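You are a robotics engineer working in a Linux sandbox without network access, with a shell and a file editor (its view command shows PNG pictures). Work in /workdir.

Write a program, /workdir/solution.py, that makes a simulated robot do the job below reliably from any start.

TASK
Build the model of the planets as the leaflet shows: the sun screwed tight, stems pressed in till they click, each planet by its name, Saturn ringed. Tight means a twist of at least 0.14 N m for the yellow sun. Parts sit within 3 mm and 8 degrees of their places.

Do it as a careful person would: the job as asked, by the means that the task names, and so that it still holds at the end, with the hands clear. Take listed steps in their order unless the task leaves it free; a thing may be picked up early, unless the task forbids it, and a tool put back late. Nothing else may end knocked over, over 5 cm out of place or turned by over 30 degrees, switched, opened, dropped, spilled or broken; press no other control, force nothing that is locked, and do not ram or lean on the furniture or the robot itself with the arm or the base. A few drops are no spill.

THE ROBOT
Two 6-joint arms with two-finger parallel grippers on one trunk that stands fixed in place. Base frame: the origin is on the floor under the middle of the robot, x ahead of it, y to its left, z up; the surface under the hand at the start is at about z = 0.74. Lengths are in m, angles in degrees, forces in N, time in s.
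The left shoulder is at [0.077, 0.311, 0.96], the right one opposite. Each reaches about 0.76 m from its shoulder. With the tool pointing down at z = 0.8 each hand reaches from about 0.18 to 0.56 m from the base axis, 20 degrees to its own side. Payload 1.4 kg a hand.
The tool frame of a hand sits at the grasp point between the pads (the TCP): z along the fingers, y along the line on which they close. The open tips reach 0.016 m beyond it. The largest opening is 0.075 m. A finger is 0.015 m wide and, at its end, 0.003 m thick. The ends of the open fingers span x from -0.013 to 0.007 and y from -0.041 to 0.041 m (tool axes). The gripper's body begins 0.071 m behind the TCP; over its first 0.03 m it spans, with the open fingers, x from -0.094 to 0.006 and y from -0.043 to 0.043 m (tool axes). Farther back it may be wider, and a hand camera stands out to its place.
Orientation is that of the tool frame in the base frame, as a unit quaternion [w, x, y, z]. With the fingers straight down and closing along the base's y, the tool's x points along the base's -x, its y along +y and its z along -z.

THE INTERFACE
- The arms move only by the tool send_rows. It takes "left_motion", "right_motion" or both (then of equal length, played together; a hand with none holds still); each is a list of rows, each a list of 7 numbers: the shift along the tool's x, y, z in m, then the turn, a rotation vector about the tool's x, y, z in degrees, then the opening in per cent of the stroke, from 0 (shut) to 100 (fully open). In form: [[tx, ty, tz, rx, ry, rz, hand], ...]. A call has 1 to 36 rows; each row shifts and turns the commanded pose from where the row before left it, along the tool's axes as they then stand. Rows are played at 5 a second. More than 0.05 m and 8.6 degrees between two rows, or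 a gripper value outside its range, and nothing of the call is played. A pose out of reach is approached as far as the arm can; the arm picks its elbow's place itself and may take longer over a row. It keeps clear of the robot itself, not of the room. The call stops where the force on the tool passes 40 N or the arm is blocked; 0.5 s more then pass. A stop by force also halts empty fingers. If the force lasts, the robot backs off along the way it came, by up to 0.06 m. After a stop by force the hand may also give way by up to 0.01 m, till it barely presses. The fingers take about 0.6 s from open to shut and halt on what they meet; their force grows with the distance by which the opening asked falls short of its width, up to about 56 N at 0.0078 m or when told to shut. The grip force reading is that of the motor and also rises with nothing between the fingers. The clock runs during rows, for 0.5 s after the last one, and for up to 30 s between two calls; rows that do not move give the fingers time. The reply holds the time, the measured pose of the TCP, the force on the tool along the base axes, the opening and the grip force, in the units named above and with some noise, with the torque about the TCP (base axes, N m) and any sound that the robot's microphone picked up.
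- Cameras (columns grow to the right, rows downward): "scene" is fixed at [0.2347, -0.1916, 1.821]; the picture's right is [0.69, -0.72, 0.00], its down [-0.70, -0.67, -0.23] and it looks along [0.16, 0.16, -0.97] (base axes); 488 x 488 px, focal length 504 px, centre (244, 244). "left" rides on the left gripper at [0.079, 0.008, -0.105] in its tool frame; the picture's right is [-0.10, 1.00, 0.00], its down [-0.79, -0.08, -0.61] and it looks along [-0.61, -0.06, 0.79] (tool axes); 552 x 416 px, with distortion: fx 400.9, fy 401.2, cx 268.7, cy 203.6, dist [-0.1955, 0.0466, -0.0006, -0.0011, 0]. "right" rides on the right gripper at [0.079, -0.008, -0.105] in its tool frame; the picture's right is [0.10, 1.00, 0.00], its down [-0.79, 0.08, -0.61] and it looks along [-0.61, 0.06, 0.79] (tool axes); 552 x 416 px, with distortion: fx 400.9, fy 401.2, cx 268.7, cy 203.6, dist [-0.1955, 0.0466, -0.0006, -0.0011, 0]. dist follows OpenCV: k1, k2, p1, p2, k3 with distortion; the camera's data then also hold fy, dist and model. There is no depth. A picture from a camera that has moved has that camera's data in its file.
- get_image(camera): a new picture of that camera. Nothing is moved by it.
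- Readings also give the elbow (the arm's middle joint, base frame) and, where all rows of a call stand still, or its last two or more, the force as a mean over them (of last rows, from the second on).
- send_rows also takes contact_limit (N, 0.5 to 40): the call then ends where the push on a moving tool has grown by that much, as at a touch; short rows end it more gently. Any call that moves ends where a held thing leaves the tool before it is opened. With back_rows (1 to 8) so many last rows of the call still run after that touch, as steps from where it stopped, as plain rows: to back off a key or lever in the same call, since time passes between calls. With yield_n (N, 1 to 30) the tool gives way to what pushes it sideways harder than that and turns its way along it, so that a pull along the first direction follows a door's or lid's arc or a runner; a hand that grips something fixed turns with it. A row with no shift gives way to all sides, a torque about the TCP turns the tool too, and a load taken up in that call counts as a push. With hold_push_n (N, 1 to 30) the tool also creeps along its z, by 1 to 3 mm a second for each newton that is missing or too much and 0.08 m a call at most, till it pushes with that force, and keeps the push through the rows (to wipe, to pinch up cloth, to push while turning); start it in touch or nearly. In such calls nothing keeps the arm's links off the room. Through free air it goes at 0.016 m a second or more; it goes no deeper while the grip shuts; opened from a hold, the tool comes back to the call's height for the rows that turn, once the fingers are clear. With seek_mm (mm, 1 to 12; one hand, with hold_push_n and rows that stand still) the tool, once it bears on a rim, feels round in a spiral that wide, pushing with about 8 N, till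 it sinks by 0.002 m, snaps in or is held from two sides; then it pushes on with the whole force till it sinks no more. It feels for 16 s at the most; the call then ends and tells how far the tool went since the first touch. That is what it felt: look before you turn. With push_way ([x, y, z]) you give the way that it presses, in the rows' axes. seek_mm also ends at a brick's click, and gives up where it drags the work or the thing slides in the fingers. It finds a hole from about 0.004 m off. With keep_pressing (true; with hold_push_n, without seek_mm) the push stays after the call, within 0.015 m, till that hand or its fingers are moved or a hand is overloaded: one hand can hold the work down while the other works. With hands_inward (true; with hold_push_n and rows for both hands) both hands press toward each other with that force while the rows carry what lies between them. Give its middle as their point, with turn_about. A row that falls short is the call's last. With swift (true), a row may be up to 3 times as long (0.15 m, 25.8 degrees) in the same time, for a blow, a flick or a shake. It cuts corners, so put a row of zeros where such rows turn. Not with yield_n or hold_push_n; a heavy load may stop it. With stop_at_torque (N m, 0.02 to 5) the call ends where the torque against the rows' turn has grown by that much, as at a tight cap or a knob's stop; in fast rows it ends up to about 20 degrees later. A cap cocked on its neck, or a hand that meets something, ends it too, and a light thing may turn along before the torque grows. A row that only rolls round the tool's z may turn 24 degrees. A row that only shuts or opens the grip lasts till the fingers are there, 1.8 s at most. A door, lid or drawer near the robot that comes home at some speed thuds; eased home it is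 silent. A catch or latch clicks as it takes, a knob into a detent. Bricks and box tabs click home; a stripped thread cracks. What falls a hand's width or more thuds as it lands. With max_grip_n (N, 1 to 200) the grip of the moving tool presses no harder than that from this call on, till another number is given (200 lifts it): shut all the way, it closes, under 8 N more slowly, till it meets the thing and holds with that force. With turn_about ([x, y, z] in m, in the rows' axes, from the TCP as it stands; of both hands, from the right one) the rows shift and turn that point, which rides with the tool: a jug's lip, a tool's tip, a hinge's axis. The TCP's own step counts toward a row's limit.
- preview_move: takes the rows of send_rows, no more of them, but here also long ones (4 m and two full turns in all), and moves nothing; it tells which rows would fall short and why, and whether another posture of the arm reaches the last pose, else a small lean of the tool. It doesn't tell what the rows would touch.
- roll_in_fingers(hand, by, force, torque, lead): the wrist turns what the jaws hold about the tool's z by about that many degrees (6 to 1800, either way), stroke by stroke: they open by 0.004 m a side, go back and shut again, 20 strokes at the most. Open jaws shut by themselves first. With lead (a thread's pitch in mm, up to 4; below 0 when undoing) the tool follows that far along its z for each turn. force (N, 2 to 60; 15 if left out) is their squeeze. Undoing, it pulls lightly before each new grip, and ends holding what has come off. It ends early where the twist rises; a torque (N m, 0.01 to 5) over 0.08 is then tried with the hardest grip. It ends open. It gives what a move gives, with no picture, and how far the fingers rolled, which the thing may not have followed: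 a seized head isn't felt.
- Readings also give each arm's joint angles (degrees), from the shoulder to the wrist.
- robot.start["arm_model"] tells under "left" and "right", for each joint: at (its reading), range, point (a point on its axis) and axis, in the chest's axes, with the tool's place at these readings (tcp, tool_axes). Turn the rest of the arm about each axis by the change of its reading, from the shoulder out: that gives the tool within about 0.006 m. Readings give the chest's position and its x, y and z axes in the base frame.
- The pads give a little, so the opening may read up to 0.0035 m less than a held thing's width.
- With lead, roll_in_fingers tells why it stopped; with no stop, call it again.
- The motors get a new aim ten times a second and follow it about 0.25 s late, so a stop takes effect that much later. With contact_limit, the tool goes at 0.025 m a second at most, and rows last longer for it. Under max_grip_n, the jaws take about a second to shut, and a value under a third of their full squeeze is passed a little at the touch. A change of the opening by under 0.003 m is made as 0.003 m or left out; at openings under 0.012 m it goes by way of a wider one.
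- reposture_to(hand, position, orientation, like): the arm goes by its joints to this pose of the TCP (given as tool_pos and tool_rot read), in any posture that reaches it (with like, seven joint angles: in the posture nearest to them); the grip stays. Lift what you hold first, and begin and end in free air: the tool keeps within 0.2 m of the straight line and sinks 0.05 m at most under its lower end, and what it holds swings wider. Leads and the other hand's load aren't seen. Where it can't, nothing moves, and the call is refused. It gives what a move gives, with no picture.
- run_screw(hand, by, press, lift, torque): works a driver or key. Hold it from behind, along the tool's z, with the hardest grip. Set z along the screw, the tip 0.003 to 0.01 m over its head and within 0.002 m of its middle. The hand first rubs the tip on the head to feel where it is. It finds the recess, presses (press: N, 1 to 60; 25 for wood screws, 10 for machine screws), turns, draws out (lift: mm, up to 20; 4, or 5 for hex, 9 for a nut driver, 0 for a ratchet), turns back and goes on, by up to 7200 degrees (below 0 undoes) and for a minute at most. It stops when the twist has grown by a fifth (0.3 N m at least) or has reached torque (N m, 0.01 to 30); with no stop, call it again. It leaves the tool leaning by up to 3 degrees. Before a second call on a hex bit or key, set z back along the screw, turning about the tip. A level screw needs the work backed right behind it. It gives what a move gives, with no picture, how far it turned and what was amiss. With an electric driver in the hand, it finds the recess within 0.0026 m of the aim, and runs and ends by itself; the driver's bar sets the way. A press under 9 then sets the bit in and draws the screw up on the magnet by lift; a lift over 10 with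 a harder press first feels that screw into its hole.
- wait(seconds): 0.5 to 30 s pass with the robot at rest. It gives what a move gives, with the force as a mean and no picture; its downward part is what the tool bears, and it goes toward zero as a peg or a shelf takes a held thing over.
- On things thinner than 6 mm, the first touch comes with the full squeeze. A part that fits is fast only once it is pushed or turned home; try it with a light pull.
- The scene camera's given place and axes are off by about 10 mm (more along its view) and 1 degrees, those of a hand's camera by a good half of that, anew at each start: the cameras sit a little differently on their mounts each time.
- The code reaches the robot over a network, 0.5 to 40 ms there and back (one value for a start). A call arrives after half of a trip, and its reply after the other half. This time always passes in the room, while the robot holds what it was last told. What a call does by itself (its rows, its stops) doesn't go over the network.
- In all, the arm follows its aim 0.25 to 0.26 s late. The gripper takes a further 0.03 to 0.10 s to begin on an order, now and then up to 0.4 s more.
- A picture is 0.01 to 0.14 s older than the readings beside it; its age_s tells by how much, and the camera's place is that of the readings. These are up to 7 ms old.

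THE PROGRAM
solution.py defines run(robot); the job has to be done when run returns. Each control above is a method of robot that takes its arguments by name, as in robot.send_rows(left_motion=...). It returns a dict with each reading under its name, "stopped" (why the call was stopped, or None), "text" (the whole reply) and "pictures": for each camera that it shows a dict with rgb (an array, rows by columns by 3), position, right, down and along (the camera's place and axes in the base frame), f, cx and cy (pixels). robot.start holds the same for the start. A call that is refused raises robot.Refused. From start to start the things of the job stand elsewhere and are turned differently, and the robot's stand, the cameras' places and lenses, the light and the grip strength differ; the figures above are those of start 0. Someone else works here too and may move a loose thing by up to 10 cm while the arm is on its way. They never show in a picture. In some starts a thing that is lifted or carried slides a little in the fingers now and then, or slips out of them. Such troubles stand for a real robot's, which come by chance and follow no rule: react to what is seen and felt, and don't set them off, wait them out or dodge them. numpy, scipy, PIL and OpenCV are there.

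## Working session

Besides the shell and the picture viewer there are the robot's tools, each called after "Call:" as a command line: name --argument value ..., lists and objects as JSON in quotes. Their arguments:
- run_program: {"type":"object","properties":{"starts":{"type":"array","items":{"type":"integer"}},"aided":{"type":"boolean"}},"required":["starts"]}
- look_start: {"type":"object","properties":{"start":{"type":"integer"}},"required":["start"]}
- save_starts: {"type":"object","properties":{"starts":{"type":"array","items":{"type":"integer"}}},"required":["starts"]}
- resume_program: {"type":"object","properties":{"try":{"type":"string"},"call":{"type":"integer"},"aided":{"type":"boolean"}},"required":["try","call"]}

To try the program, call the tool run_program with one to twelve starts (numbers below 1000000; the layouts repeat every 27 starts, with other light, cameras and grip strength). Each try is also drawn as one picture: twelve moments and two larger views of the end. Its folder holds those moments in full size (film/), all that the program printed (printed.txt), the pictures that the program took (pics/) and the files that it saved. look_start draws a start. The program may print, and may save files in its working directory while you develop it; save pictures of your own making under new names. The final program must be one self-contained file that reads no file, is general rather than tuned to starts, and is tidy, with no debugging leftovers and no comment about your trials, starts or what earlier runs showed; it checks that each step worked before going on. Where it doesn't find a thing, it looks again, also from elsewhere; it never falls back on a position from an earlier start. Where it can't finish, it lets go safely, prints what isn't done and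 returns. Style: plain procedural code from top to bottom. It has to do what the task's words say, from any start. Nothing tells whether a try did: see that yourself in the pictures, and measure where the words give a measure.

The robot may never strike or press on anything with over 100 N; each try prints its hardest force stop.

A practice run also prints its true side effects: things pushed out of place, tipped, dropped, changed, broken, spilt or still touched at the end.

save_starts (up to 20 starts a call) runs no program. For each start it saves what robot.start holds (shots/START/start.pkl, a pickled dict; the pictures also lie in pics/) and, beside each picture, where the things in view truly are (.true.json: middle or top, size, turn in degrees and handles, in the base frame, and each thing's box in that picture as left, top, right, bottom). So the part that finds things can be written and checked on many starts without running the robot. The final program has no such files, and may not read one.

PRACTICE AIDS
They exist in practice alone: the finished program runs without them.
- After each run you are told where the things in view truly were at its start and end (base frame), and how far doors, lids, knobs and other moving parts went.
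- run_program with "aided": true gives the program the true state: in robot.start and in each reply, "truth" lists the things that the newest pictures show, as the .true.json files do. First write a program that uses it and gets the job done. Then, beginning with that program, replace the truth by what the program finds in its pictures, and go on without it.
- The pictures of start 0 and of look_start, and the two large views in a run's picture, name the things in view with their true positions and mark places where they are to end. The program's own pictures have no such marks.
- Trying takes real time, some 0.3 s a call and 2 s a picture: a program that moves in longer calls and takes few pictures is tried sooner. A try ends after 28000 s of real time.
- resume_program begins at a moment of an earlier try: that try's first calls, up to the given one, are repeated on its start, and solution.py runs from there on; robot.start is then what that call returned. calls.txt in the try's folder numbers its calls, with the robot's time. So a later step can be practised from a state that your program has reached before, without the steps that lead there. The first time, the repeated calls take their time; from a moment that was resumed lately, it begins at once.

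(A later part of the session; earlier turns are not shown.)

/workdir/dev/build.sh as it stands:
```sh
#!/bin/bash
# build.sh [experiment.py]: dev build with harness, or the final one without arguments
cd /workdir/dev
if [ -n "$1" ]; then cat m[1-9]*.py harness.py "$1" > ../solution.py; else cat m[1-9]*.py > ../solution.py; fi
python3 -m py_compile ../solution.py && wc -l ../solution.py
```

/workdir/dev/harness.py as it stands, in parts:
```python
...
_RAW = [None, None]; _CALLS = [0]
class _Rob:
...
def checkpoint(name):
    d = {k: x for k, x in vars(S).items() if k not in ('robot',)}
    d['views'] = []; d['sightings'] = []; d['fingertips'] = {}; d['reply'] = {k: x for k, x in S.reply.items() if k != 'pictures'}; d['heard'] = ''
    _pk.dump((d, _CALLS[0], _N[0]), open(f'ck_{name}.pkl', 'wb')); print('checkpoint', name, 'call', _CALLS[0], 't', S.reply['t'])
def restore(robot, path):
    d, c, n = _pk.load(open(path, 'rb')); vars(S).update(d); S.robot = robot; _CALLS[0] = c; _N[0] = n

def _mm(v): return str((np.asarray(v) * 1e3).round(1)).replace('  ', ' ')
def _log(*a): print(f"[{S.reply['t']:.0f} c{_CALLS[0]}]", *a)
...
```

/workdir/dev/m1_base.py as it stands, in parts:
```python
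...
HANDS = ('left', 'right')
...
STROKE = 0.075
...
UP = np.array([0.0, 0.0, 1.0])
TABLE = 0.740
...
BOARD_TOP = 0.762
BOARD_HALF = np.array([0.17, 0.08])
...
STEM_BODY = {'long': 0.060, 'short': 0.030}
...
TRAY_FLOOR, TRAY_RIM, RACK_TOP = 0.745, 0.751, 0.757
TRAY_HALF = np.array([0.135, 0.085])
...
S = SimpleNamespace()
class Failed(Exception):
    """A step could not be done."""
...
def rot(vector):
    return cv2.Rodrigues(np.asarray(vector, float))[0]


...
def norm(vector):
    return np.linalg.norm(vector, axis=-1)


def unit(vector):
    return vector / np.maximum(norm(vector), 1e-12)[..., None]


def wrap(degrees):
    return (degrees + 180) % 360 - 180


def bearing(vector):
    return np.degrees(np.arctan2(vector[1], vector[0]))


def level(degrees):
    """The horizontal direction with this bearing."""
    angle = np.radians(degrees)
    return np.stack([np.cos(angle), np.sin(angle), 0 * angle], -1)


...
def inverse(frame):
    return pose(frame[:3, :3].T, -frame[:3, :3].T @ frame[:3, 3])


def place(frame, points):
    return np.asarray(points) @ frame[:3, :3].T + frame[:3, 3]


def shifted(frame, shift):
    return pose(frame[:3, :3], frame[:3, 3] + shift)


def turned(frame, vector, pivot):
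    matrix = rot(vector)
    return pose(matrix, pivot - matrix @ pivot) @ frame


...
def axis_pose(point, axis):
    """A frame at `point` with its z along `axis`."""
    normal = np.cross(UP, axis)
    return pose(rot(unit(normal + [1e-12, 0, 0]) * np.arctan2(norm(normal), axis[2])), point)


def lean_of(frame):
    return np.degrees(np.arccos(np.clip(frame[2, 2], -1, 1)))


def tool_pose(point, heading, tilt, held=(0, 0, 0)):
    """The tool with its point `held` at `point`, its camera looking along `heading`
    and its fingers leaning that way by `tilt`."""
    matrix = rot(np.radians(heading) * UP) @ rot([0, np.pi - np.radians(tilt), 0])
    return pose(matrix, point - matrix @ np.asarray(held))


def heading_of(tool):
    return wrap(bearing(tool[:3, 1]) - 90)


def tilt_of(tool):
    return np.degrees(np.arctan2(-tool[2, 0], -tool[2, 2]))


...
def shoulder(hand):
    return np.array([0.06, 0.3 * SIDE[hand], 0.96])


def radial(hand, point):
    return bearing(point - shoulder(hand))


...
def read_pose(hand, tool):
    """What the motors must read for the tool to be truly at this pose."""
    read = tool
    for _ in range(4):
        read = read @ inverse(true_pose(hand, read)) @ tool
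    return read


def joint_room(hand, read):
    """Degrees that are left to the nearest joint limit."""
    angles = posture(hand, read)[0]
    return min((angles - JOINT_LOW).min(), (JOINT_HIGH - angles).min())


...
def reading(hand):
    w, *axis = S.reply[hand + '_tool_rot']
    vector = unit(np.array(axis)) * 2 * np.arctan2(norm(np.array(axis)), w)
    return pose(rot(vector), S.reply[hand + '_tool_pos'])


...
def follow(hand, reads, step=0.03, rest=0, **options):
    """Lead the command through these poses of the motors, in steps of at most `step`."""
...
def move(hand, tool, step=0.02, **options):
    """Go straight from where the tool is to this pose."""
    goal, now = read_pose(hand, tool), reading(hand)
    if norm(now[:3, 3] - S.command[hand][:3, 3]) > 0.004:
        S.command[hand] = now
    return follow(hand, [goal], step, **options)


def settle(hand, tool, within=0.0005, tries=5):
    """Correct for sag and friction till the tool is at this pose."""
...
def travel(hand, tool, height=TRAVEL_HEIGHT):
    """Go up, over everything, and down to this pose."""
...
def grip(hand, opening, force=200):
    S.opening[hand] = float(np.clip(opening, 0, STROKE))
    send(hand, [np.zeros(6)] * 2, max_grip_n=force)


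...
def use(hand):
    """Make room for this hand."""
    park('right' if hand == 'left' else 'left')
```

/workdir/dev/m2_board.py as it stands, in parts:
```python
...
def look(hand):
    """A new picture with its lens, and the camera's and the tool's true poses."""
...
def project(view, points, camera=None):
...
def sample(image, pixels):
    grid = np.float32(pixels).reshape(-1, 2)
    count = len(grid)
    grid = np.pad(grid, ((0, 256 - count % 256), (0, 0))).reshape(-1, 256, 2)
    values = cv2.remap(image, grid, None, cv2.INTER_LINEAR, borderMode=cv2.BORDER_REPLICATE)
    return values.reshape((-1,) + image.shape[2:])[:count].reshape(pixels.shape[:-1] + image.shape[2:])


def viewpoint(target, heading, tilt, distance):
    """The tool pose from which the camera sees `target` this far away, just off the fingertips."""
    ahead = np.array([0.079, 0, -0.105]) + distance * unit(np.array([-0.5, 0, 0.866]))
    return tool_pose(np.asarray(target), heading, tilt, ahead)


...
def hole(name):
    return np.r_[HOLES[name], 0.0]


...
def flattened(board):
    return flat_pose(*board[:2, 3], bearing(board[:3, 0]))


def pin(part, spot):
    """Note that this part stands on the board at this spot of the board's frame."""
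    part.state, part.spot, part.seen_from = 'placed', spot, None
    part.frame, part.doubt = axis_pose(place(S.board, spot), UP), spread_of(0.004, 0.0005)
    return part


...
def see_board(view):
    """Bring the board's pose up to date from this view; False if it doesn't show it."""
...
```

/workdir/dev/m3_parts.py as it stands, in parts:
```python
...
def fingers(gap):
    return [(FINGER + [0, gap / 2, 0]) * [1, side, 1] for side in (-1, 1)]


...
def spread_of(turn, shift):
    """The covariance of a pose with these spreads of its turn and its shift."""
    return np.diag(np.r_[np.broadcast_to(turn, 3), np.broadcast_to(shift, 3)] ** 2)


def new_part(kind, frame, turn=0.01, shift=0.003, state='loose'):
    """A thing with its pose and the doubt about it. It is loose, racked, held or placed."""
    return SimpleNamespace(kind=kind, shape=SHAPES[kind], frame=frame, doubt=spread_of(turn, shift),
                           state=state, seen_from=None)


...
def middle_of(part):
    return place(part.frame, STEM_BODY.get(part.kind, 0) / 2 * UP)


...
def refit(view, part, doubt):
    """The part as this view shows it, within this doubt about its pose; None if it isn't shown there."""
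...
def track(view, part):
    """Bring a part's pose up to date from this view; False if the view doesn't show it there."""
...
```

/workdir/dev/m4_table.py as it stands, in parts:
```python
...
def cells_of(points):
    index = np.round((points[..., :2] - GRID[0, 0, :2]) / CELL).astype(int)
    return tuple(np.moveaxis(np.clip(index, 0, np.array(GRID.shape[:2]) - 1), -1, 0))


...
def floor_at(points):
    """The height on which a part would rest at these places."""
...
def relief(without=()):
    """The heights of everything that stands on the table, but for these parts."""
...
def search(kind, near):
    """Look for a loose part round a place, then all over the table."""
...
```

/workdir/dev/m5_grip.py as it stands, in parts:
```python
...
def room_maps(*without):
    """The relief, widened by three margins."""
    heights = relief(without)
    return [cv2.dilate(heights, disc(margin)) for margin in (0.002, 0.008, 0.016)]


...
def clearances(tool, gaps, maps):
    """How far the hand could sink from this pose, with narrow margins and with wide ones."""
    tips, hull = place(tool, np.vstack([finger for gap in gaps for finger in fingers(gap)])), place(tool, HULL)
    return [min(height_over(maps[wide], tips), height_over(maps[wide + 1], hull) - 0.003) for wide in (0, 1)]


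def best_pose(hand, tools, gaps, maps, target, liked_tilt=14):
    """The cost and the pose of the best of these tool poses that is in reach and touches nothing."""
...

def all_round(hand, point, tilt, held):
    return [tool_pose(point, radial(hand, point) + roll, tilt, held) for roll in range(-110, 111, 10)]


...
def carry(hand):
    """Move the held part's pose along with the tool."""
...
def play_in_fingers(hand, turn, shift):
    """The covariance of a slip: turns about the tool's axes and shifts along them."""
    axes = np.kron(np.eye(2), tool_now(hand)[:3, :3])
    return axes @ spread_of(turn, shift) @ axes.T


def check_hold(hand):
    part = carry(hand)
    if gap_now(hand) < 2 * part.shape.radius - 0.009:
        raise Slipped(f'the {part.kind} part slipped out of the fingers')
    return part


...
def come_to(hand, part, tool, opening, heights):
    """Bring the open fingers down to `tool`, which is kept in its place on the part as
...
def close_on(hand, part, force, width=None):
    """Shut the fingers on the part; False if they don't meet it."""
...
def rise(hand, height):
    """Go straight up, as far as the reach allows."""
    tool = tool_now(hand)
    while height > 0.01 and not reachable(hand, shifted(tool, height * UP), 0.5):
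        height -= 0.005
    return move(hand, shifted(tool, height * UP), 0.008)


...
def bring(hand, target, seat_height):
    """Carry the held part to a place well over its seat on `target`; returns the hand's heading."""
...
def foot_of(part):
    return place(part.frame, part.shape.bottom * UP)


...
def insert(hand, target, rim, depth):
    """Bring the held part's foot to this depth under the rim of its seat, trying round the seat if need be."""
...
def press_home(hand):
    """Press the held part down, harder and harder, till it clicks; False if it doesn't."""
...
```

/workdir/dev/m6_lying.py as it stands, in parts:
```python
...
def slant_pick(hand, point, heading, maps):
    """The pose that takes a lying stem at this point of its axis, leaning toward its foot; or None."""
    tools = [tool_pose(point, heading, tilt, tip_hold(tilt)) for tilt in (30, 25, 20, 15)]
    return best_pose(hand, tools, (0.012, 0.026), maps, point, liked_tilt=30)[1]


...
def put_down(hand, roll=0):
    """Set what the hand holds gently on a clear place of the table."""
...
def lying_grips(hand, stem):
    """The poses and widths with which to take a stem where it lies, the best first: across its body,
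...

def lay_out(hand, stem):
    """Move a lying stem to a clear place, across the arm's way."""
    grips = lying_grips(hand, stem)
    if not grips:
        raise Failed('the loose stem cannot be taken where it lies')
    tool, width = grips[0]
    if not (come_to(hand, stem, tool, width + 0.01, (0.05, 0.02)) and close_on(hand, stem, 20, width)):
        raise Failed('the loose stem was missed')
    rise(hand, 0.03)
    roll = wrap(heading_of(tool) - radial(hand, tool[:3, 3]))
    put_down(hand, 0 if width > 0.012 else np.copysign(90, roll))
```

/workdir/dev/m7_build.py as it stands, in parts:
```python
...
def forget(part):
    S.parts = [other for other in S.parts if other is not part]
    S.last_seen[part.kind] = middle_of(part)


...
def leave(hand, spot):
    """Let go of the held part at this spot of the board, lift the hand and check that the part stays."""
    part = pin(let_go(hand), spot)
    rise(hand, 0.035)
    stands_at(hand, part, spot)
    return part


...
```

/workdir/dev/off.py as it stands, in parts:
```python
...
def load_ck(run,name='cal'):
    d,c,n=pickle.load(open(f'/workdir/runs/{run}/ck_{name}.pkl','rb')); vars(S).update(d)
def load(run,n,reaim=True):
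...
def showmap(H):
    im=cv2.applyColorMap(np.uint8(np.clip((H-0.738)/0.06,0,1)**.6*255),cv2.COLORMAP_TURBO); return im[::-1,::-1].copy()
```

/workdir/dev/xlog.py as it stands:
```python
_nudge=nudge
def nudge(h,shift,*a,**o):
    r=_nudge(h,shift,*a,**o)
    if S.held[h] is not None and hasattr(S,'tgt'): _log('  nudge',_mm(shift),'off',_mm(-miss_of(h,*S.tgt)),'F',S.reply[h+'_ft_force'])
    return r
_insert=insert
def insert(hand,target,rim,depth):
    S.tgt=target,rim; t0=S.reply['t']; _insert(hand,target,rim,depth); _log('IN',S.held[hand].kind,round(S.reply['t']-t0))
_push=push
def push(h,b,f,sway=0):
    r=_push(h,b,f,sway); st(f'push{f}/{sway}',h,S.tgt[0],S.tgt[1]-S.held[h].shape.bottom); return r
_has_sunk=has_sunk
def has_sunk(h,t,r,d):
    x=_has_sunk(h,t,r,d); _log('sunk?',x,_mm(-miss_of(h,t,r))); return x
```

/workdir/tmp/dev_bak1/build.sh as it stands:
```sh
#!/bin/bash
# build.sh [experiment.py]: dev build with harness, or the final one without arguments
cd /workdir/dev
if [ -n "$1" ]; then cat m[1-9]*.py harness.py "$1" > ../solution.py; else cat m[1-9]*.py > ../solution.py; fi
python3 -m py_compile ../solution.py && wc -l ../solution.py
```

View /workdir/tmp/a.png

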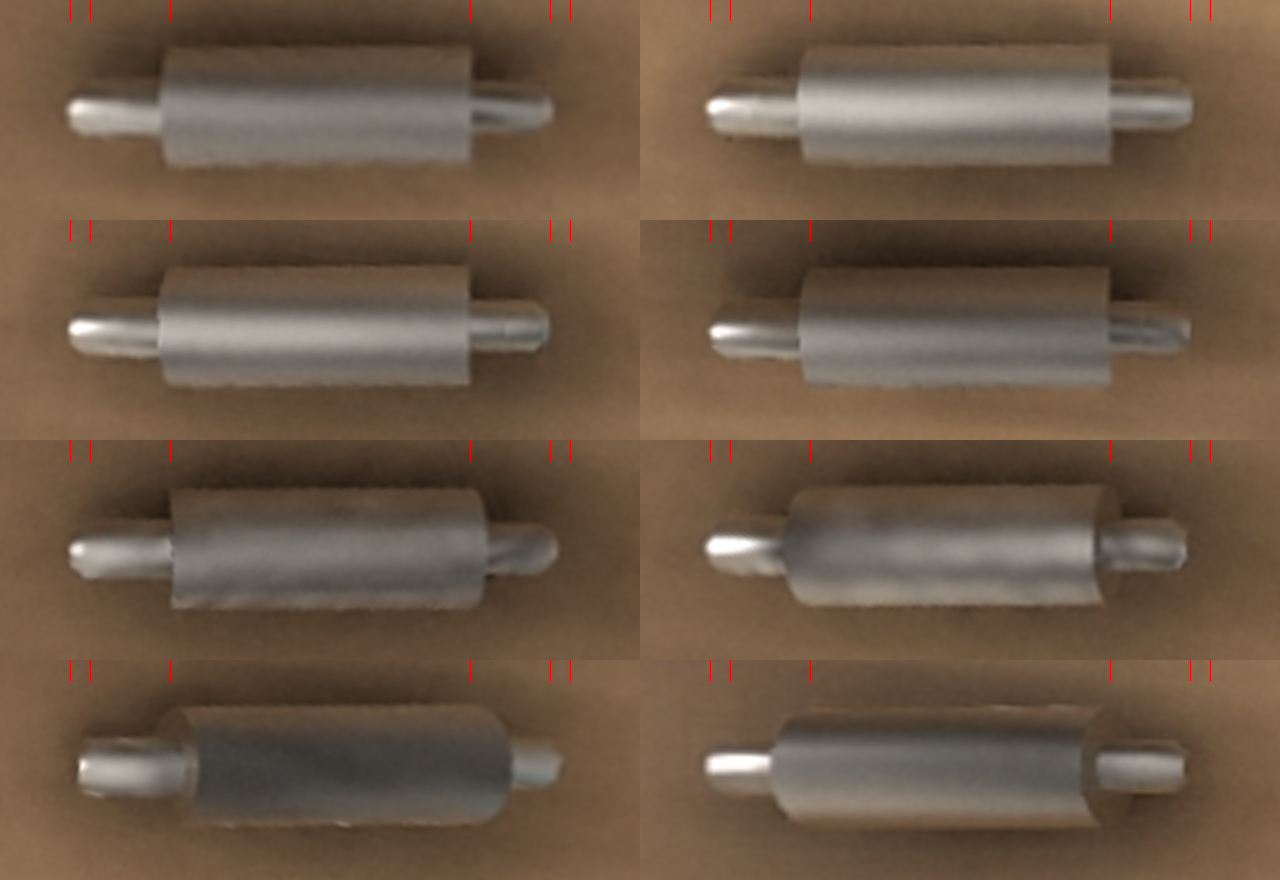

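```bash
cd /workdir && cat > /tmp/t8.py <<'E'
exec(open('/workdir/dev/off.py').read())
def foot_lead(view, stem):
    middle, axis, half = middle_of(stem), stem.frame[:3, 2], STEM_BODY[stem.kind] / 2
    toward = unit(np.cross(np.cross(axis, unit(view.camera[:3, 3] - middle) + UP), axis))
    steps, ends = np.arange(-0.005, 0.005, 0.0001), []
    likeness = np.clip(norm(view.tints - np.float32(S.cast[view.hand])),0,0.3)
    for way in (-axis, axis):
        for end, radius in ((half, 0.006), (half + 0.009, 0.002)):
            angles = np.radians([35, 45, 55] if radius > 0.003 else [0,10, 20])
            rims = [radius * (np.cos(a) * toward + np.sin(a) * np.cross(axis, toward)) for a in np.r_[angles, -angles]]
            profile = sum(sample(likeness, project(view, middle + rim + np.outer(end + steps, way))) for rim in rims)
            ends.append(end + steps[ndimage.gaussian_filter1d(profile, 4, order=1).argmin()])
    return np.array(ends)*1e3, (ends[1] - ends[0] - ends[3] + ends[2])*1e3
run='026_start3'; load_ck(run,'seen')
stem=[p for p in S.parts if p.kind=='short' and p.state=='loose'][0]
for n in (251,252,253,254,255,256,257,258):
    v=load(run,n); stem.doubt=spread_of(0.03,0.002); stem.seen_from=None; track(v,stem)
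    m=middle_of(stem); ax=stem.frame[:3,2]
    other=new_part('short',axis_pose(m+0.015*ax,-ax),0.03,0.002); track(v,other)
    print(n,round(stem.quality,2),round(other.quality,2),foot_lead(v,stem),foot_lead(v,other))
E
python3 /tmp/t8.py
```

```text
251 0.88 0.64 (array([15. , 24.9, 14.9, 22.9]), np.float64(1.9000000000000041)) (array([16.8, 24.9, 13.1, 22.9]), np.float64(-1.7000000000000035))
252 0.78 0.63 (array([15.1, 24.8, 14.9, 23. ]), np.float64(1.6000000000000059)) (array([16.9, 25. , 13.1, 22.8]), np.float64(-1.6000000000000076))
253 0.87 0.63 (array([14.9, 24.5, 14.8, 22.8]), np.float64(1.6000000000000025)) (array([16.8, 24.8, 13. , 22.5]), np.float64(-1.5000000000000013))
254 0.86 0.6 (array([14.8, 24.5, 14.6, 22.7]), np.float64(1.600000000000004)) (array([16.6, 24.7, 13. , 22.5]), np.float64(-1.4000000000000055))
255 0.86 0.64 (array([15. , 25. , 15.1, 22.9]), np.float64(2.200000000000004)) (array([15.1, 23. , 13.9, 23.4]), np.float64(-1.600000000000004))
256 0.77 0.65 (array([14.8, 24.4, 14.5, 23. ]), np.float64(1.1000000000000054)) (array([16.1, 24.7, 14.6, 24.6]), np.float64(-1.4000000000000055))
257 0.71 0.61 (array([14.7, 24.9, 15. , 22.2]), np.float64(3.0000000000000098)) (array([15.2, 22.2, 13.4, 23.5]), np.float64(-3.100000000000009))
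258 0.93 0.64 (array([14.7, 24.1, 14.8, 23.1]), np.float64(1.1000000000000036)) (array([14.7, 23. , 14.7, 23.9]), np.float64(-0.9000000000000015))
```

```bash
cd /workdir/dev && python3 - <<'E'
s=open('m6_lying.py').read()
a=s.index('def lay_out')
s=s[:a]+'''def lay_out(hand, stem):
    """Move a lying stem to a clear place, across the arm's way."""
    grips = lying_grips(hand, stem)
    if not grips:
        raise Failed('the loose stem cannot be taken where it lies')
    tool, width = grips[S.setbacks % min(len(grips), 3)]
    if not (come_to(hand, stem, tool, width + 0.01, (0.05, 0.02)) and close_on(hand, stem, 20, width)):
        raise Failed('the loose stem was missed')
    rise(hand, 0.03)
    roll = wrap(heading_of(tool) - radial(hand, tool[:3, 3]))
    put_down(hand, 0 if width > 0.012 else np.copysign(90, roll))
    forget(stem)
    return search(stem.kind, middle_of(stem))


def examine(hand, stem):
    """Measure a lying stem from its sides. True if its pins, of which the foot is the longer, can be told apart."""
    middle, axis = middle_of(stem), stem.frame[:3, 2]
    guesses = [new_part(stem.kind, axis_pose(middle - STEM_BODY[stem.kind] / 2 * way, way), 0.05, 0.003)
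               for way in (axis, -axis)]
    S.opening[hand] = STROKE
    views = list(close_views(hand, middle, bearing(axis) + np.array([60, 90, 120, -120, -90, -60])))
    forget(stem)
    worths = [sum(track(view, guess) * guess.quality for view in views) for guess in guesses]
    _log('worths', worths)
    if max(worths) == 0:
        raise Failed('the loose stem is not where it was')
    vars(stem).update(vars(guesses[np.argmax(worths)]))
    S.parts.append(stem)
    return min(worths) < 0.9 * max(worths) and floor_at(middle) == TABLE


def swing_of(hand):
    """The angle by which the held stem's foot points ahead of the fingers."""
    down = -carry(hand).frame[:3, 2] @ tool_now(hand)[:3, :3]
    return np.degrees(np.arctan2(-down[0], down[2]))


def pinch_of(stem):
    """The point of a stem's axis about which it is turned in the fingers."""
    return place(stem.frame, (STEM_BODY[stem.kind] - 0.013) * UP)


def upending_path(hand, wall, heading, lead):
    """Tool poses that stand the held stem up about its foot, which meets a wall at this point."""
    stem, swing = carry(hand), swing_of(hand)
    held, length = place(inverse(tool_now(hand)), pinch_of(stem)), norm(pinch_of(stem) - foot_of(stem))
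    first, ahead = np.clip(swing, 0, 40), level(heading)
    return [tool_pose(wall + length * rot(np.radians(lean) * level(heading - 90)) @ UP + push * ahead, heading, tilt, held)
            for lean, tilt, push in np.linspace((first, first - swing, -0.007), (0, 20, lead), 21)]


def find_wall(hand):
    """The place on the board's sides, and the heading, that leave the most room for standing the held stem up."""
    maps, plans = room_maps(), []
    for side, share in product(range(4), np.linspace(-1, 1, 11)):
        spot = BOARD_HALF[side % 2] * level(90 * side) - 0.009 * UP
        spot = spot + share * (BOARD_HALF[1 - side % 2] - 0.015) * level(90 * side + 90)
        wall, heading = place(S.board, spot), bearing(S.board[:3, 0]) + 90 * side + 180
        if maps[1][cells_of(wall - 0.02 * level(heading))] < TRAY_RIM:
            plans.append((max(best_pose(hand, [tool], [0.012], maps, wall)[0]
                              for tool in upending_path(hand, wall, heading, 0.008)[::10]), spot, 90 * side + 180))
    cost, spot, turn = min(plans, key=lambda plan: plan[0], default=(np.inf, None, None))
    if cost == np.inf:
        raise Failed('there is no room to stand the loose stem up')
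    return spot, turn


def measure_swing(hand):
    """Find in a new view how far the held stem has turned in the fingers."""
    view, stem, fits = look(hand), check_hold(hand), []
    frame, pinch, swing = stem.frame, pinch_of(stem), swing_of(hand)
    for guess in np.arange(swing, -50, -6):
        stem.frame = turned(frame, np.radians(swing - guess) * view.tool[:3, 1], pinch)
        fits.append(refit(view, stem, play_in_fingers(hand, (0.01, 0.06, 0.01), (0.0015, 0.0003, 0.0015))))
        _log('guess', round(guess), round(stem.quality, 2), round(stem.in_sight, 2), fits[-1] and (round(lean_of(fits[-1].frame), 1), _mm(place(inverse(view.tool), pinch_of(fits[-1])))))
    stem.frame = frame
    fit = max(filter(None, fits), key=lambda fit: fit.quality, default=None)
    if fit is None:
        raise Failed('the stem is not seen in the fingers')
    stem.frame, stem.doubt = fit.frame, fit.doubt


def upend(hand):
    """Turn the held stem in a light grip, its foot against the board's side, till it can be held upright."""
    spot, turn = find_wall(hand)
    for lead in (0.0, 0.004, 0.008, 0.012, 0.016):
        path = upending_path(hand, place(S.board, spot), bearing(S.board[:3, 0]) + turn, lead)
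        travel(hand, shifted(path[-1], 0.04 * UP))
        see_board(look(hand))
        path = upending_path(hand, place(S.board, spot), bearing(S.board[:3, 0]) + turn, lead)
        move(hand, shifted(path[0], 0.03 * UP))
        move(hand, path[0], 0.006)
        settle(hand, path[0], 0.001)
        lag = S.command[hand][:3, 3] - reading(hand)[:3, 3]
        grip(hand, 0, 4)
        follow(hand, [shifted(read_pose(hand, tool), lag) for tool in path], rest=2)
        _log('pivoted', _mm(tool_now(hand)[:3, 3] - path[-1][:3, 3]), tilt_of(tool_now(hand)), S.reply[hand + '_ft_force'], S.reply[hand + '_gripper_force'])
        look(hand)
        grip(hand, 0, 200)
        move(hand, shifted(path[-1], -(lead + 0.012) * level(heading_of(path[-1]))), 0.005)
        rise(hand, 0.04)
        measure_swing(hand)
        _log('swing', swing_of(hand), _mm(middle_of(carry(hand))), lean_of(carry(hand).frame), [(t['centre'], t['tilt']) for t in (_RAW[1] or []) if 'short' in t['name']])
        if swing_of(hand) < -9:
            return
    raise Failed('the loose stem could not be stood up')


def take_lying(stem):
    """Take a lying stem and turn it upright in the fingers; returns the hand."""
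    hand = min(HANDS, key=lambda hand: norm((middle_of(stem) - shoulder(hand))[:2]))
    use(hand)
    for _ in range(3):
        if examine(hand, stem):
            tool = slant_pick(hand, pinch_of(stem), bearing(-stem.frame[:3, 2]), room_maps(stem))
            if tool is not None:
                if not (come_to(hand, stem, tool, 0.026, (0.05, 0.02)) and close_on(hand, stem, 200)):
                    break
                rise(hand, 0.04)
                upend(hand)
                return hand
        stem = lay_out(hand, stem)
    raise Failed('the loose stem could not be taken')


'''
open('m6_lying.py','w').write(s)
s=open('m5_grip.py').read()
s=s.replace('''def all_round(''','''def close_views(hand, point, headings):
    """Views of a point along each of these headings that is in reach, from as near as there is room."""
    maps = room_maps()
    for heading in headings:
        for distance in (0.16, 0.2, 0.25):
            tools = [viewpoint(point, heading, tilt, distance) for tilt in range(0, 41, 10)]
            tools = [tool for tool in tools if clearances(tool, [STROKE], maps)[1] > 0.008]
            tool = best_pose(hand, tools, [STROKE], maps, point, liked_tilt=0)[1]
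            if tool is not None:
                travel(hand, tool)
                yield look(hand)
                break


def all_round(''')
open('m5_grip.py','w').write(s)
E
cat > x12.py <<'E'
def run(robot):
    restore(_Rob(robot),'/workdir/runs/026_start3/ck_seen.pkl')
    S.setbacks=0; S.last_seen={}; S.clear_height=0.88
    hand='left'; stem=[p for p in S.parts if p.kind=='short' and p.state=='loose'][0]
    global upend
    _up=upend
    def upend(h): checkpoint('picked'); _up(h)
    take_lying(stem); checkpoint('up')
    target = pin(new_part('hole', np.eye(4)), hole('Uranus'))
    bring(hand,target,0)
    insert(hand, target, 0, 0.003)
    _log(press_home(hand))
    S.placed['Uranus'] = leave(hand, hole('Uranus')); checkpoint('in')
E
cat > /tmp/t9.py <<'E'
exec(open('/workdir/dev/off.py').read())
load_ck('026_start3','seen'); hand='left'
stem=[p for p in S.parts if p.kind=='short' and p.state=='loose'][0]
tool=slant_pick(hand, pinch_of(stem), bearing(-stem.frame[:3, 2]), room_maps(stem)); print(heading_of(tool),tilt_of(tool))
tool_now=lambda h: tool
stem.state='held'; stem.carrier=tool; S.held[hand]=stem
print(swing_of(hand))
t0=time.time(); spot,turn=find_wall(hand); print(spot,turn,time.time()-t0)
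wall=place(S.board,spot); H=bearing(S.board[:3,0])+turn
for t in upending_path(hand,wall,H,0.004)[::4]: print(((t[:3,3]-wall)@level(H)*1e3).round(1),((t[2,3]-wall[2])*1e3).round(1),round(tilt_of(t)),clearances(t,[0.012],room_maps()),joint_room(hand,t))
E
python3 /tmp/t9.py
```

```text
-85.25213642688601 25.000000000000004
65.73536231381549Traceback (most recent call last):
  File "/tmp/t9.py", line 8, in <module>
    t0=time.time(); spot,turn=find_wall(hand); print(spot,turn,time.time()-t0)
                              ~~~~~~~~~^^^^^^
  File "/workdir/dev/m6_lying.py", line 125, in find_wall
    raise Failed('there is no room to stand the loose stem up')
Failed: there is no room to stand the loose stem up
```

```bash
cd /workdir/dev && cat > /tmp/t9.py <<'E'
exec(open('/workdir/dev/off.py').read())
load_ck('026_start3','seen'); hand='left'
stem=[p for p in S.parts if p.kind=='short' and p.state=='loose'][0]
tool=slant_pick(hand, pinch_of(stem), bearing(-stem.frame[:3, 2]), room_maps(stem)); print(heading_of(tool),tilt_of(tool))
tool_now=lambda h: tool
stem.state='held'; stem.carrier=tool; S.held[hand]=stem
maps=room_maps()
for side, share in product(range(4), np.linspace(-1, 1, 6)):
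        spot = BOARD_HALF[side % 2] * level(90 * side) - 0.009 * UP
        spot = spot + share * (BOARD_HALF[1 - side % 2] - 0.015) * level(90 * side + 90)
        wall, heading = place(S.board, spot), bearing(S.board[:3, 0]) + 90 * side + 180
        print(side,spot[:2],round(wrap(heading)),[(round(clearances(t,[0.012],maps)[0]*1e3),round(joint_room(hand,t))) for t in upending_path(hand, wall, heading, 0.008)[::10]])
H=relief(); cv2.imwrite('/workdir/tmp/a.png',cv2.resize(showmap(H),None,fx=2,fy=2,interpolation=0))
E
python3 /tmp/t9.py
```

```text
-85.25213642688601 25.000000000000004
0 [ 0.17  -0.065] 132 [(11, -61), (14, -61), (15, -90)]
0 [ 0.17  -0.039] 132 [(11, -58), (14, -58), (14, -91)]
0 [ 0.17  -0.013] 132 [(-30, -56), (14, -55), (14, -93)]
0 [0.17  0.013] 132 [(-30, -53), (-1, -53), (14, -96)]
0 [0.17  0.039] 132 [(-51, -50), (-36, -50), (-39, -100)]
0 [0.17  0.065] 132 [(-52, -48), (-33, -48), (-22, -105)]
1 [0.155 0.08 ] -138 [(-49, -41), (-29, -52), (-24, -72)]
1 [0.093 0.08 ] -138 [(-48, 20), (-25, 5), (-10, -22)]
1 [0.031 0.08 ] -138 [(-29, 19), (-1, 14), (11, 7)]
1 [-0.031  0.08 ] -138 [(-48, 18), (-21, 12), (-12, 4)]
1 [-0.093  0.08 ] -138 [(-49, 16), (-12, 9), (12, 0)]
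1 [-0.155  0.08 ] -138 [(-52, 13), (-17, 6), (11, -5)]
2 [-0.17   0.065] -48 [(-26, 27), (4, 50), (11, 39)]
2 [-0.17   0.039] -48 [(-57, 28), (-37, 51), (-26, 36)]
2 [-0.17   0.013] -48 [(-64, 29), (-50, 52), (-58, 33)]
2 [-0.17  -0.013] -48 [(-64, 29), (-49, 52), (-58, 31)]
2 [-0.17  -0.039] -48 [(-56, 30), (-35, 51), (-27, 30)]
2 [-0.17  -0.065] -48 [(-25, 30), (5, 50), (-7, 30)]
3 [-0.155 -0.08 ] 42 [(-51, 46), (-14, 36), (-7, 24)]
3 [-0.093 -0.08 ] 42 [(-49, 45), (-10, 35), (-7, 25)]
3 [-0.031 -0.08 ] 42 [(-17, 42), (5, 34), (13, 26)]
3 [ 0.031 -0.08 ] 42 [(-17, 32), (5, 33), (14, 26)]
3 [ 0.093 -0.08 ] 42 [(11, 8), (13, 16), (14, 14)]
3 [ 0.155 -0.08 ] 42 [(11, -51), (14, -45), (15, -46)]
```

View /workdir/tmp/a.png

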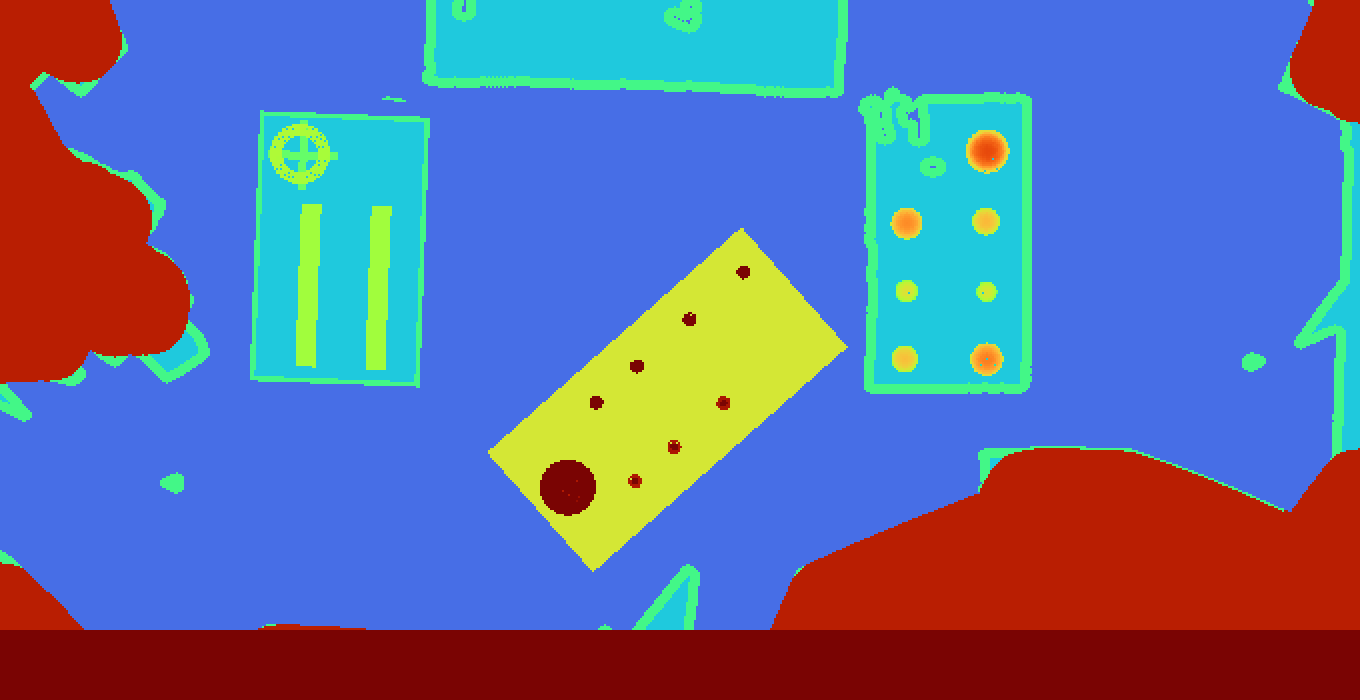

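```bash
cd /workdir/dev && python3 - <<'E'
s=open('m6_lying.py').read()
a=s.index('def find_wall'); b=s.index('def measure_swing')
s=s[:a]+'''def find_wall(hand):
    """The point on a side of the board or the tray, and the heading, with the most room for standing the held stem up."""
    maps, plans = room_maps(), []
    walls = (flattened(S.board), BOARD_HALF, BOARD_TOP), (S.tray, TRAY_HALF, TRAY_RIM)
    for (frame, half, top), side, share in product(walls, range(4), np.linspace(-1, 1, 11)):
        spot = half[side % 2] * level(90 * side) + share * (half[1 - side % 2] - 0.02) * level(90 * side + 90)
        wall, heading = np.r_[place(frame, spot)[:2], top - 0.008], bearing(frame[:3, 0]) + 90 * side + 180
        if maps[1][cells_of(wall - 0.025 * level(heading))] < TABLE + 0.002:
            costs = [best_pose(hand, [tool], [0.012], maps, wall)[0]
                     for tool in upending_path(hand, wall, heading, 0.008)[::10]]
            plans.append((max(costs) + 15 * (top == TRAY_RIM), wall, heading))
    cost, wall, heading = min(plans, key=lambda plan: plan[0], default=(np.inf, None, None))
    if cost == np.inf:
        raise Failed('there is no room to stand the loose stem up')
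    return wall, heading


'''+s[b:]
s=s.replace("spot, turn = find_wall(hand)","wall, heading = find_wall(hand)")
s=s.replace('''        path = upending_path(hand, place(S.board, spot), bearing(S.board[:3, 0]) + turn, lead)
        travel(hand, shifted(path[-1], 0.04 * UP))
        see_board(look(hand))
        path = upending_path(hand, place(S.board, spot), bearing(S.board[:3, 0]) + turn, lead)
        move(hand, shifted(path[0], 0.03 * UP))
''','''        path = upending_path(hand, wall, heading, lead)
        travel(hand, shifted(path[0], 0.025 * UP))
''').replace("level(heading_of(path[-1]))","level(heading)").replace("its foot against the board's side,","its foot against a wall,")
open('m6_lying.py','w').write(s)
s=open('/tmp/t9.py').read()
s=s[:s.index('maps=room')]+'''wall,H=find_wall(hand); print(wall,H)
for t in upending_path(hand,wall,H,0.004)[::4]: print(((t[:3,3]-wall)@level(H)*1e3).round(1),((t[2,3]-wall[2])*1e3).round(1),round(tilt_of(t)),clearances(t,[0.012],room_maps()),joint_room(hand,t))
'''
open('/tmp/t9.py','w').write(s)
E
python3 /tmp/t9.py; cat xlib.py xlog.py x12.py > /tmp/x.py; ./build.sh /tmp/x.py
```

```text
-85.25213642688601 25.000000000000004
[0.4126 0.2995 0.743 ] 357.815
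-18.9 32.0 -26 [np.float64(0.00959200269880578), np.float64(0.007928260174915991)] 12.808932680877305
-15.5 34.9 -17 [np.float64(0.01397633353570038), np.float64(0.011356152881286885)] 25.12852545509218
-12.0 37.1 -7 [np.float64(0.015365605722120868), np.float64(0.011949705751021056)] 37.31541476998017
-8.2 38.5 2 [np.float64(0.014691660057556177), np.float64(0.014580028597757977)] 49.71232506491314
-4.3 39.1 11 [np.float64(0.015819679920245133), np.float64(0.014407515180457797)] 61.53427340602806
-0.3 38.8 20 [np.float64(0.014047972616262672), np.float64(0.011895657267006476)] 51.78427032944846
2064 ../solution.py
```

Call:
resume_program --try "026_start3" --call 1139 --aided true

```text
start 3: the program ran to its end; ended at 1399 s after 88 calls; force stops 0; side effects: none; picture: runs/027_start3/film.png
truly, at the start (base frame, m): planet board middle [0.515, 0.083, 0.77], turned -84.0 degrees; grey planet middle [0.513, -0.276, 0.754], turned -89.0 degrees; cream planet middle [0.447, -0.197, 0.757], turned -89.0 degrees; blue planet middle [0.581, -0.274, 0.757], turned -89.0 degrees; red planet middle [0.512, -0.196, 0.755], turned -89.0 degrees; orange planet middle [0.652, -0.193, 0.766], turned -89.0 degrees; planet ring middle [0.632, 0.41, 0.755], turned -90.0 degrees; beige planet middle [0.653, -0.273, 0.762], turned -89.0 degrees; teal planet middle [0.448, -0.277, 0.76], turned -89.0 degrees; purple planet middle [0.58, -0.194, 0.759], turned -89.0 degrees; short silver stem middle [0.391, 0.317, 0.749], turned 156.0 degrees; long gold stem middle [0.435, 0.4, 0.786], turned -90.0 degrees; short silver stem middle [0.48, 0.33, 0.771], turned -90.0 degrees; long gold stem middle [0.48, 0.4, 0.786], turned -90.0 degrees; short silver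 stem middle [0.525, 0.33, 0.771], turned -90.0 degrees; long gold stem middle [0.525, 0.4, 0.786], turned -90.0 degrees
truly, at the end (base frame, m): planet board middle [0.399, 0.041, 0.77], turned -47.0 degrees; grey planet middle [0.513, -0.276, 0.754], turned -89.0 degrees; cream planet middle [0.447, -0.197, 0.757], turned -89.0 degrees; blue planet middle [0.581, -0.274, 0.757], turned -89.0 degrees; red planet middle [0.512, -0.196, 0.755], turned -89.0 degrees; orange planet middle [0.652, -0.193, 0.766], turned -89.0 degrees; beige planet middle [0.653, -0.273, 0.762], turned -89.0 degrees; teal planet middle [0.448, -0.277, 0.76], turned -89.0 degrees; purple planet middle [0.58, -0.194, 0.759], turned -89.0 degrees; short silver stem middle [0.461, -0.077, 0.767], turned -114.0 degrees; long gold stem middle [0.395, 0.112, 0.79], turned -132.0 degrees; short silver stem middle [0.317, 0.071, 0.775], turned -140.0 degrees; long gold stem middle [0.432, 0.072, 0.79], turned -135.0 degrees; short silver stem middle [0.352, 0.033, 0.775], turned -136.0 degrees; long gold stem middle [0.48, 0.02, 0.79], turned -135.0 degrees; short silver stem middle [0.397, -0.015, 0.775], turned -138.0 degrees
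at[446.4 -80.6 762.6] d[ 0.2 -0.2 0. ] lean0.0 intool[18. -0.1 15.1]
[1379 c1212] sunk? True [-1.  0.5 -5.8]
[1379 c1212] IN short 31
[1380 c1213] push4/0 off [-1.2 -0. -5.9] lean32.5 F [0.3, -0.2, 4.3] T [0.0, -0.05, -0.03] lead [ 0.4  1.8  1.6  1.7 -0.1 -0.3]  []
[1381 c1214] push5/0 off [-1.8 -0.2 -6.1] lean32.5 F [-0.6, 1.0, 7.7] T [-0.01, 0.08, -0.08] lead [ 0.4  2.2  1.6  2.6 -0.2 -0.1]  []
[1383 c1215] push8/0 off [-2.1 0.3 -6.8] lean32.3 F [-0.7, 1.3, 9.0] T [-0.04, -0.03, -0.08] lead [ 0.4  3.3  2.   5.3 -0.7  0. ]  []
[1384 c1216] push11/0 off [-2.8 0.7 -7.5] lean32.5 F [-1.0, 1.7, 10.9] T [0.0, -0.05, -0.05] lead [ 0.4  4.4  2.6  7.3 -1.  -0. ]  []
[1386 c1217] push14/0 off [-3.4 2.3 -8.7] lean32.7 F [-0.8, 1.1, 14.2] T [-0.08, -0.06, -0.04] lead [ 0.4  5.5  3.2  9.3 -1.7  0.1]  []
[1387 c1218] push17/0 off [-5.1 2.1 -9.6] lean33.0 F [-3.1, 3.8, 17.1] T [-0.2, -0.23, -0.07] lead [ 0.2  6.5  4.  11.  -2.3 -0.1]  []
[1389 c1219] push20/0 off [ -4.4  4. -10.1] lean33.2 F [-1.4, 1.7, 20.2] T [-0.16, -0.18, -0.04] lead [ 0.4  7.6  4.6 13.1 -2.6  0.1]  []
[1390 c1220] push23/0 off [ -4.7  5. -13.1] lean33.5 F [0.4, 0.0, 21.1] T [-0.21, -0.15, -0.03] lead [ 0.4  8.3  5.6 15.  -3.3  0.2]  []
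[1392 c1221] push26/0 off [ -3.5  4.8 -16. ] lean33.2 F [1.4, -1.3, 21.8] T [-0.08, -0.14, 0.03] lead [ 0.5  8.9  6.1 18.  -3.7  0. ]  []
[1394 c1222] push29/0 off [ -4.5  6.1 -21.2] lean33.6 F [1.6, -1.1, 21.9] T [-0.1, -0.27, 0.0] lead [ 0.5  9.5  6.6 20.6 -4.   0.1]  []
[1396 c1223] l {} stop: stopped in row 5 (left hand): the arm was blocked; the commanded pose is now the measured one F [-3.7, 3.9, 2.4] gap 0.0106 tool [456.6 -86.4 782.6] tilt50.5 cmd-read [0. 0. 0.] ['stops so far:1', 'stopped in row 5 (left hand):the arm was blocked; the commanded pose is now the measured one']
[1396 c1223] push32/0 off [ 9.4 -6.4 -9.4] lean29.1 F [-3.7, 3.9, 2.4] T [-0.1, 0.0, -0.01] lead [0. 0. 0. 0. 0. 0.] stopped in row 5 (left hand): the arm was blocked; the commanded pose is now the measured one ['stops so far: 1', 'stopped in row 5 (left hand): the arm was blocked; the commanded pose is now the measured one']
[1397 c1224] False
[1398 c1225] l {'max_grip_n': 200} stop: None F [1.5, -0.5, 0.8] gap 0.0256 tool [444.4 -81.1 779.5] tilt46.6 cmd-read [-0.1 -1.5 2.5] ['stops so far:1']
[1400 c1227] v278 short/placed FAIL q0.44 s0.91 at[446. -82.2 763.9] d[0. 0. 0.] lean0.0 intool[10.1 -6.6 32. ]
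[1400 c1227] stands short False [ 0. 0. -0.] 0.0
checkpoint in call 1227 t 1399.5
```

```bash
cd /workdir && head -75 runs/027_start3/printed.txt | cut -c1-260
```

```text
[1294 c1140] travel l [317. 320.6 780.8] head-25 tilt0 room49
[1297 c1142] travel l [316.9 320.1 780.8] head5 tilt0 room51
[1301 c1144] travel l [317.1 319.6 780.8] head35 tilt0 room49
[1301 c1145] v259 short/loose ok q0.78 s1.00 at[320.3 305.5 747.3] d[-0.9 0.8 0.1] lean91.2 intool[ -6.1 -14.6 34.8]
[1301 c1145] v260 short/loose ok q0.87 s1.00 at[320. 304.9 747.9] d[ 0.3 -0.6 -0.5] lean90.8 intool[ 0.7 -15.6 33.9]
[1301 c1145] v261 short/loose ok q0.78 s1.00 at[319.8 306.2 747.8] d[-0.5 1.2 0.1] lean91.0 intool[ 7.7 -13.3 34.9]
[1301 c1145] v259 short/loose ok q0.64 s1.00 at[319. 333.3 743.9] d[-2.8 -0.7 3.1] lean92.3 intool[ 7. 10. 38.]
[1301 c1145] v260 short/loose ok q0.53 s1.00 at[319.8 333.4 743.4] d[-0.8 0.  0.5] lean92.1 intool[-1.5 12.7 38.2]
[1301 c1145] v261 short/loose ok q0.54 s1.00 at[318.2 334.5 745.4] d[ 0.7 1.8 -2. ] lean92.5 intool[-7.3 10.7 37.2]
[1301 c1145] worths [np.float64(2.4256612320723954), np.float64(1.7126671955303938)]
[1310 c1146] travel l [317.8 328.4 808.9] head-85 tilt25 room21
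[1310 c1147] v262 short/loose ok q0.94 s1.00 at[318.5 304.7 746.8] d[-0.8 -1.4 1.5] lean91.3 intool[ 2.7 -2.6 67.3]
[1311 c1149] v263 short/loose ok q0.83 s1.00 at[319.1 305. 748.1] d[-0.4 0.6 -1.3] lean91.1 intool[-7.9 -0.5 37.4]
[1317 c1156] l {'max_grip_n': 200} stop: None F [0.5, 0.8, -0.1] gap 0.0105 tool [317.1 326. 758.4] tilt25.0 cmd-read [1.3 0.1 0.4] []
checkpoint picked call 1158 t 1319.3
[1326 c1159] travel l [393.9 300.2 798.6] head-2 tilt-26 room5
[1332 c1166] l {'max_grip_n': 4} stop: None F [-0.3, 0.1, 1.2] gap 0.0113 tool [390.6 299.9 771.1] tilt-26.5 cmd-read [-3.8 1.8 -7.4] []
[1338 c1167] pivoted [ -8.3  0.4 -12.3] 19.33766262097914 [2.1, 0.0, -1.6] 5.9
[1338 c1169] l {'max_grip_n': 200} stop: None F [2.1, -0.1, -0.4] gap 0.0106 tool [401.5 299.9 768.7] tilt19.5 cmd-read [0.1 0.9 0.8] []
[1341 c1172] guess 66 0.0 0.45 None
[1341 c1172] guess 60 0.0 0.41 None
[1341 c1172] guess 54 0.0 0.43 None
[1341 c1172] guess 48 0.0 0.41 None
[1341 c1172] guess 42 0.0 0.43 None
[1341 c1172] guess 36 0.0 0.45 None
[1341 c1172] guess 30 0.0 0.38 None
[1341 c1172] guess 24 0.18 0.37 None
[1341 c1172] guess 18 0.26 0.35 None
[1341 c1172] guess 12 0.32 0.38 None
[1341 c1172] guess 6 0.24 0.38 None
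[1341 c1172] guess 0 0.16 0.37 None
[1341 c1172] guess -6 0.31 0.44 None
[1341 c1172] guess -12 0.35 0.47 None
[1341 c1172] guess -18 0.34 0.48 None
[1341 c1172] guess -24 0.34 0.51 None
[1341 c1172] guess -30 0.27 0.56 None
[1341 c1172] guess -36 0.29 0.55 None
[1341 c1172] guess -42 0.51 0.52 (np.float64(28.0), '[-1.1 -0.3 8.7]')
[1341 c1172] guess -48 0.48 0.55 None
[1341 c1172] swing -47.36144403946863 [399.7 300.6 806.7] 28.021878776622106 [([0.395, 0.306, 0.804], 118), ([0.317, 0.071, 0.775], 0), ([0.352, 0.033, 0.775], 0)]
checkpoint up call 1172 t 1341.1
[1348 c1174] travel l [439.1 -77.5 830.1] head-25 tilt47 room71
[1348 c1175] v266 short/held FAIL q0.47 s0.52 at[445.9 -80.5 807. ] d[0. 0. 0.] lean0.1 intool[11.4 -0.2 20.3]
[1348 c1175] v266 short/held FAIL q0.47 s0.52 at[445.9 -80.5 807. ] d[0. 0. 0.] lean0.1 intool[11.4 -0.2 20.3]
[1348 c1175] v266 hole/placed ok q0.98 s1.00 at[446.6 -82.9 762.9] d[0. 0.2 0.2] lean0.0 intool[42.9 -1.9 51.3]
[1350 c1177] v267 short/held FAIL q0.44 s0.52 at[447. -81.9 792.4] d[0. 0. 0.] lean0.2 intool[11.4 -0.2 20.3]
[1350 c1177] v267 short/held FAIL q0.49 s0.52 at[447. -81.9 792.4] d[0. 0. 0.] lean0.2 intool[11.4 -0.2 20.3]
[1350 c1177] v267 hole/placed ok q0.98 s1.00 at[447. -82.5 763.1] d[0.1 0. 0.1] lean0.0 intool[32.8 -0.6 40.4]
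[1351 c1179] v268 short/held FAIL q0.47 s0.52 at[447.3 -83.4 784.4] d[0. 0. 0.] lean0.1 intool[11.4 -0.2 20.3]
[1351 c1179] v268 short/held FAIL q0.47 s0.52 at[447.3 -83.4 784.4] d[0. 0. 0.] lean0.1 intool[11.4 -0.2 20.3]
[1351 c1179] v268 hole/placed ok q0.94 s1.00 at[445.2 -82.2 763.9] d[-0.1 0.2 0.2] lean0.1 intool[28.1 0.2 32.4]
[1352 c1180]   nudge [-1.2 0.7 -2. ] off [ 3.6 -0.2 9.3] F [4.0, -4.5, -0.4]
[1352 c1181]   nudge [-2.2 0.1 0. ] off [ 0.8 -0.9 7.4] F [1.3, -1.0, -0.5]
[1353 c1182]   nudge [-0.5 0.5 -2. ] off [ 0.9 -1.  7.3] F [1.0, 0.1, 0.9]
[1353 c1183] v269 short/held ok q0.51 s0.52 at[446. -83. 781.3] d[ 0.1 0.1 -0.2] lean0.3 intool[11.5 -0.1 20. ]
[1353 c1183] v269 hole/placed ok q0.90 s1.00 at[444.6 -82. 763.8] d[-0.  0.1 0.2] lean0.1 intool[25.6 0.4 30.7]
[1354 c1184]   nudge [-0.8 0.6 -2. ] off [ 0.2 -0.1 5.6] F [0.4, 0.1, -0.2]
[1355 c1185]   nudge [-0.1 0.1 -2. ] off [-0.7 0.2 3.6] F [0.2, -0.4, 0.9]
[1356 c1186]   nudge [ 0.4 -0.1 -2. ] off [-0.7 0.7 1.7] F [0.0, -0.1, 0.6]
[1356 c1187] v270 short/held FAIL q0.42 s0.54 at[444. -81.3 775.5] d[0. 0. 0.] lean0.3 intool[11.5 -0.1 20. ]
[1356 c1187] v270 short/held FAIL q0.40 s0.54 at[444. -81.3 775.5] d[0. 0. 0.] lean0.3 intool[11.5 -0.1 20. ]
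[1356 c1187] v270 hole/placed ok q0.84 s0.67 at[445.2 -81.7 763.8] d[-0.  0.3 0.1] lean0.0 intool[19.3 0.1 28.8]
[1356 c1188]   nudge [ 0.7 -0.2 0. ] off [-1.2 0.4 1.8] F [0.1, 0.7, 0.5]
[1357 c1189]   nudge [ 0.7 -0.2 0. ] off [-2.  1. -0.6] F [-0.8, 1.7, 0.6]
[1359 c1191] v271 short/held FAIL q0.40 s0.54 at[441.4 -80.4 777.9] d[0. 0. 0.] lean0.7 intool[11.5 -0.1 20. ]
[1359 c1191] v271 short/held FAIL q0.44 s0.54 at[441.4 -80.4 777.9] d[0. 0. 0.] lean0.7 intool[11.5 -0.1 20. ]
[1359 c1191] v271 hole/placed ok q0.90 s0.62 at[445. -82.2 764.4] d[-0.1 0.2 0.1] lean0.0 intool[18.7 -0.2 32.2]
[1360 c1192]   nudge [ 2.2 -1.1 0. ] off [-2.9 2.5 3.5] F [-4.4, 5.8, 0.7]
[1360 c1193]   nudge [ 1.7 -1.5 0. ] off [-0.1 -0.5 7.7] F [-2.0, 1.9, 0.5]
[1361 c1194]   nudge [ 0.1 0.3 -2. ] off [ 0.2 -0.4 7.4] F [0.9, -0.8, 0.7]
[1361 c1195] v272 short/held FAIL q0.44 s0.54 at[445.3 -82.6 781.7] d[0. 0. 0.] lean0.3 intool[11.5 -0.1 20. ]
[1361 c1195] v272 short/held ok q0.51 s0.54 at[444.9 -82.5 781.7] d[ 0.3 -0.1 -0.3] lean2.3 intool[11.8 -0.2 19.8]
[1361 c1195] v272 hole/placed ok q0.92 s1.00 at[445.7 -80.9 764.1] d[-0.  0.2 0.1] lean0.0 intool[24.7 1.7 31.6]
[1362 c1196]   nudge [ 0.7 1. -2. ] off [-0.9 -1.8 6.6] F [2.5, -2.7, -0.1]
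[1363 c1197]   nudge [ 0.6 1.1 -2. ] off [ 0.1 -1.7 4.2] F [0.0, -1.6, 1.6]
```

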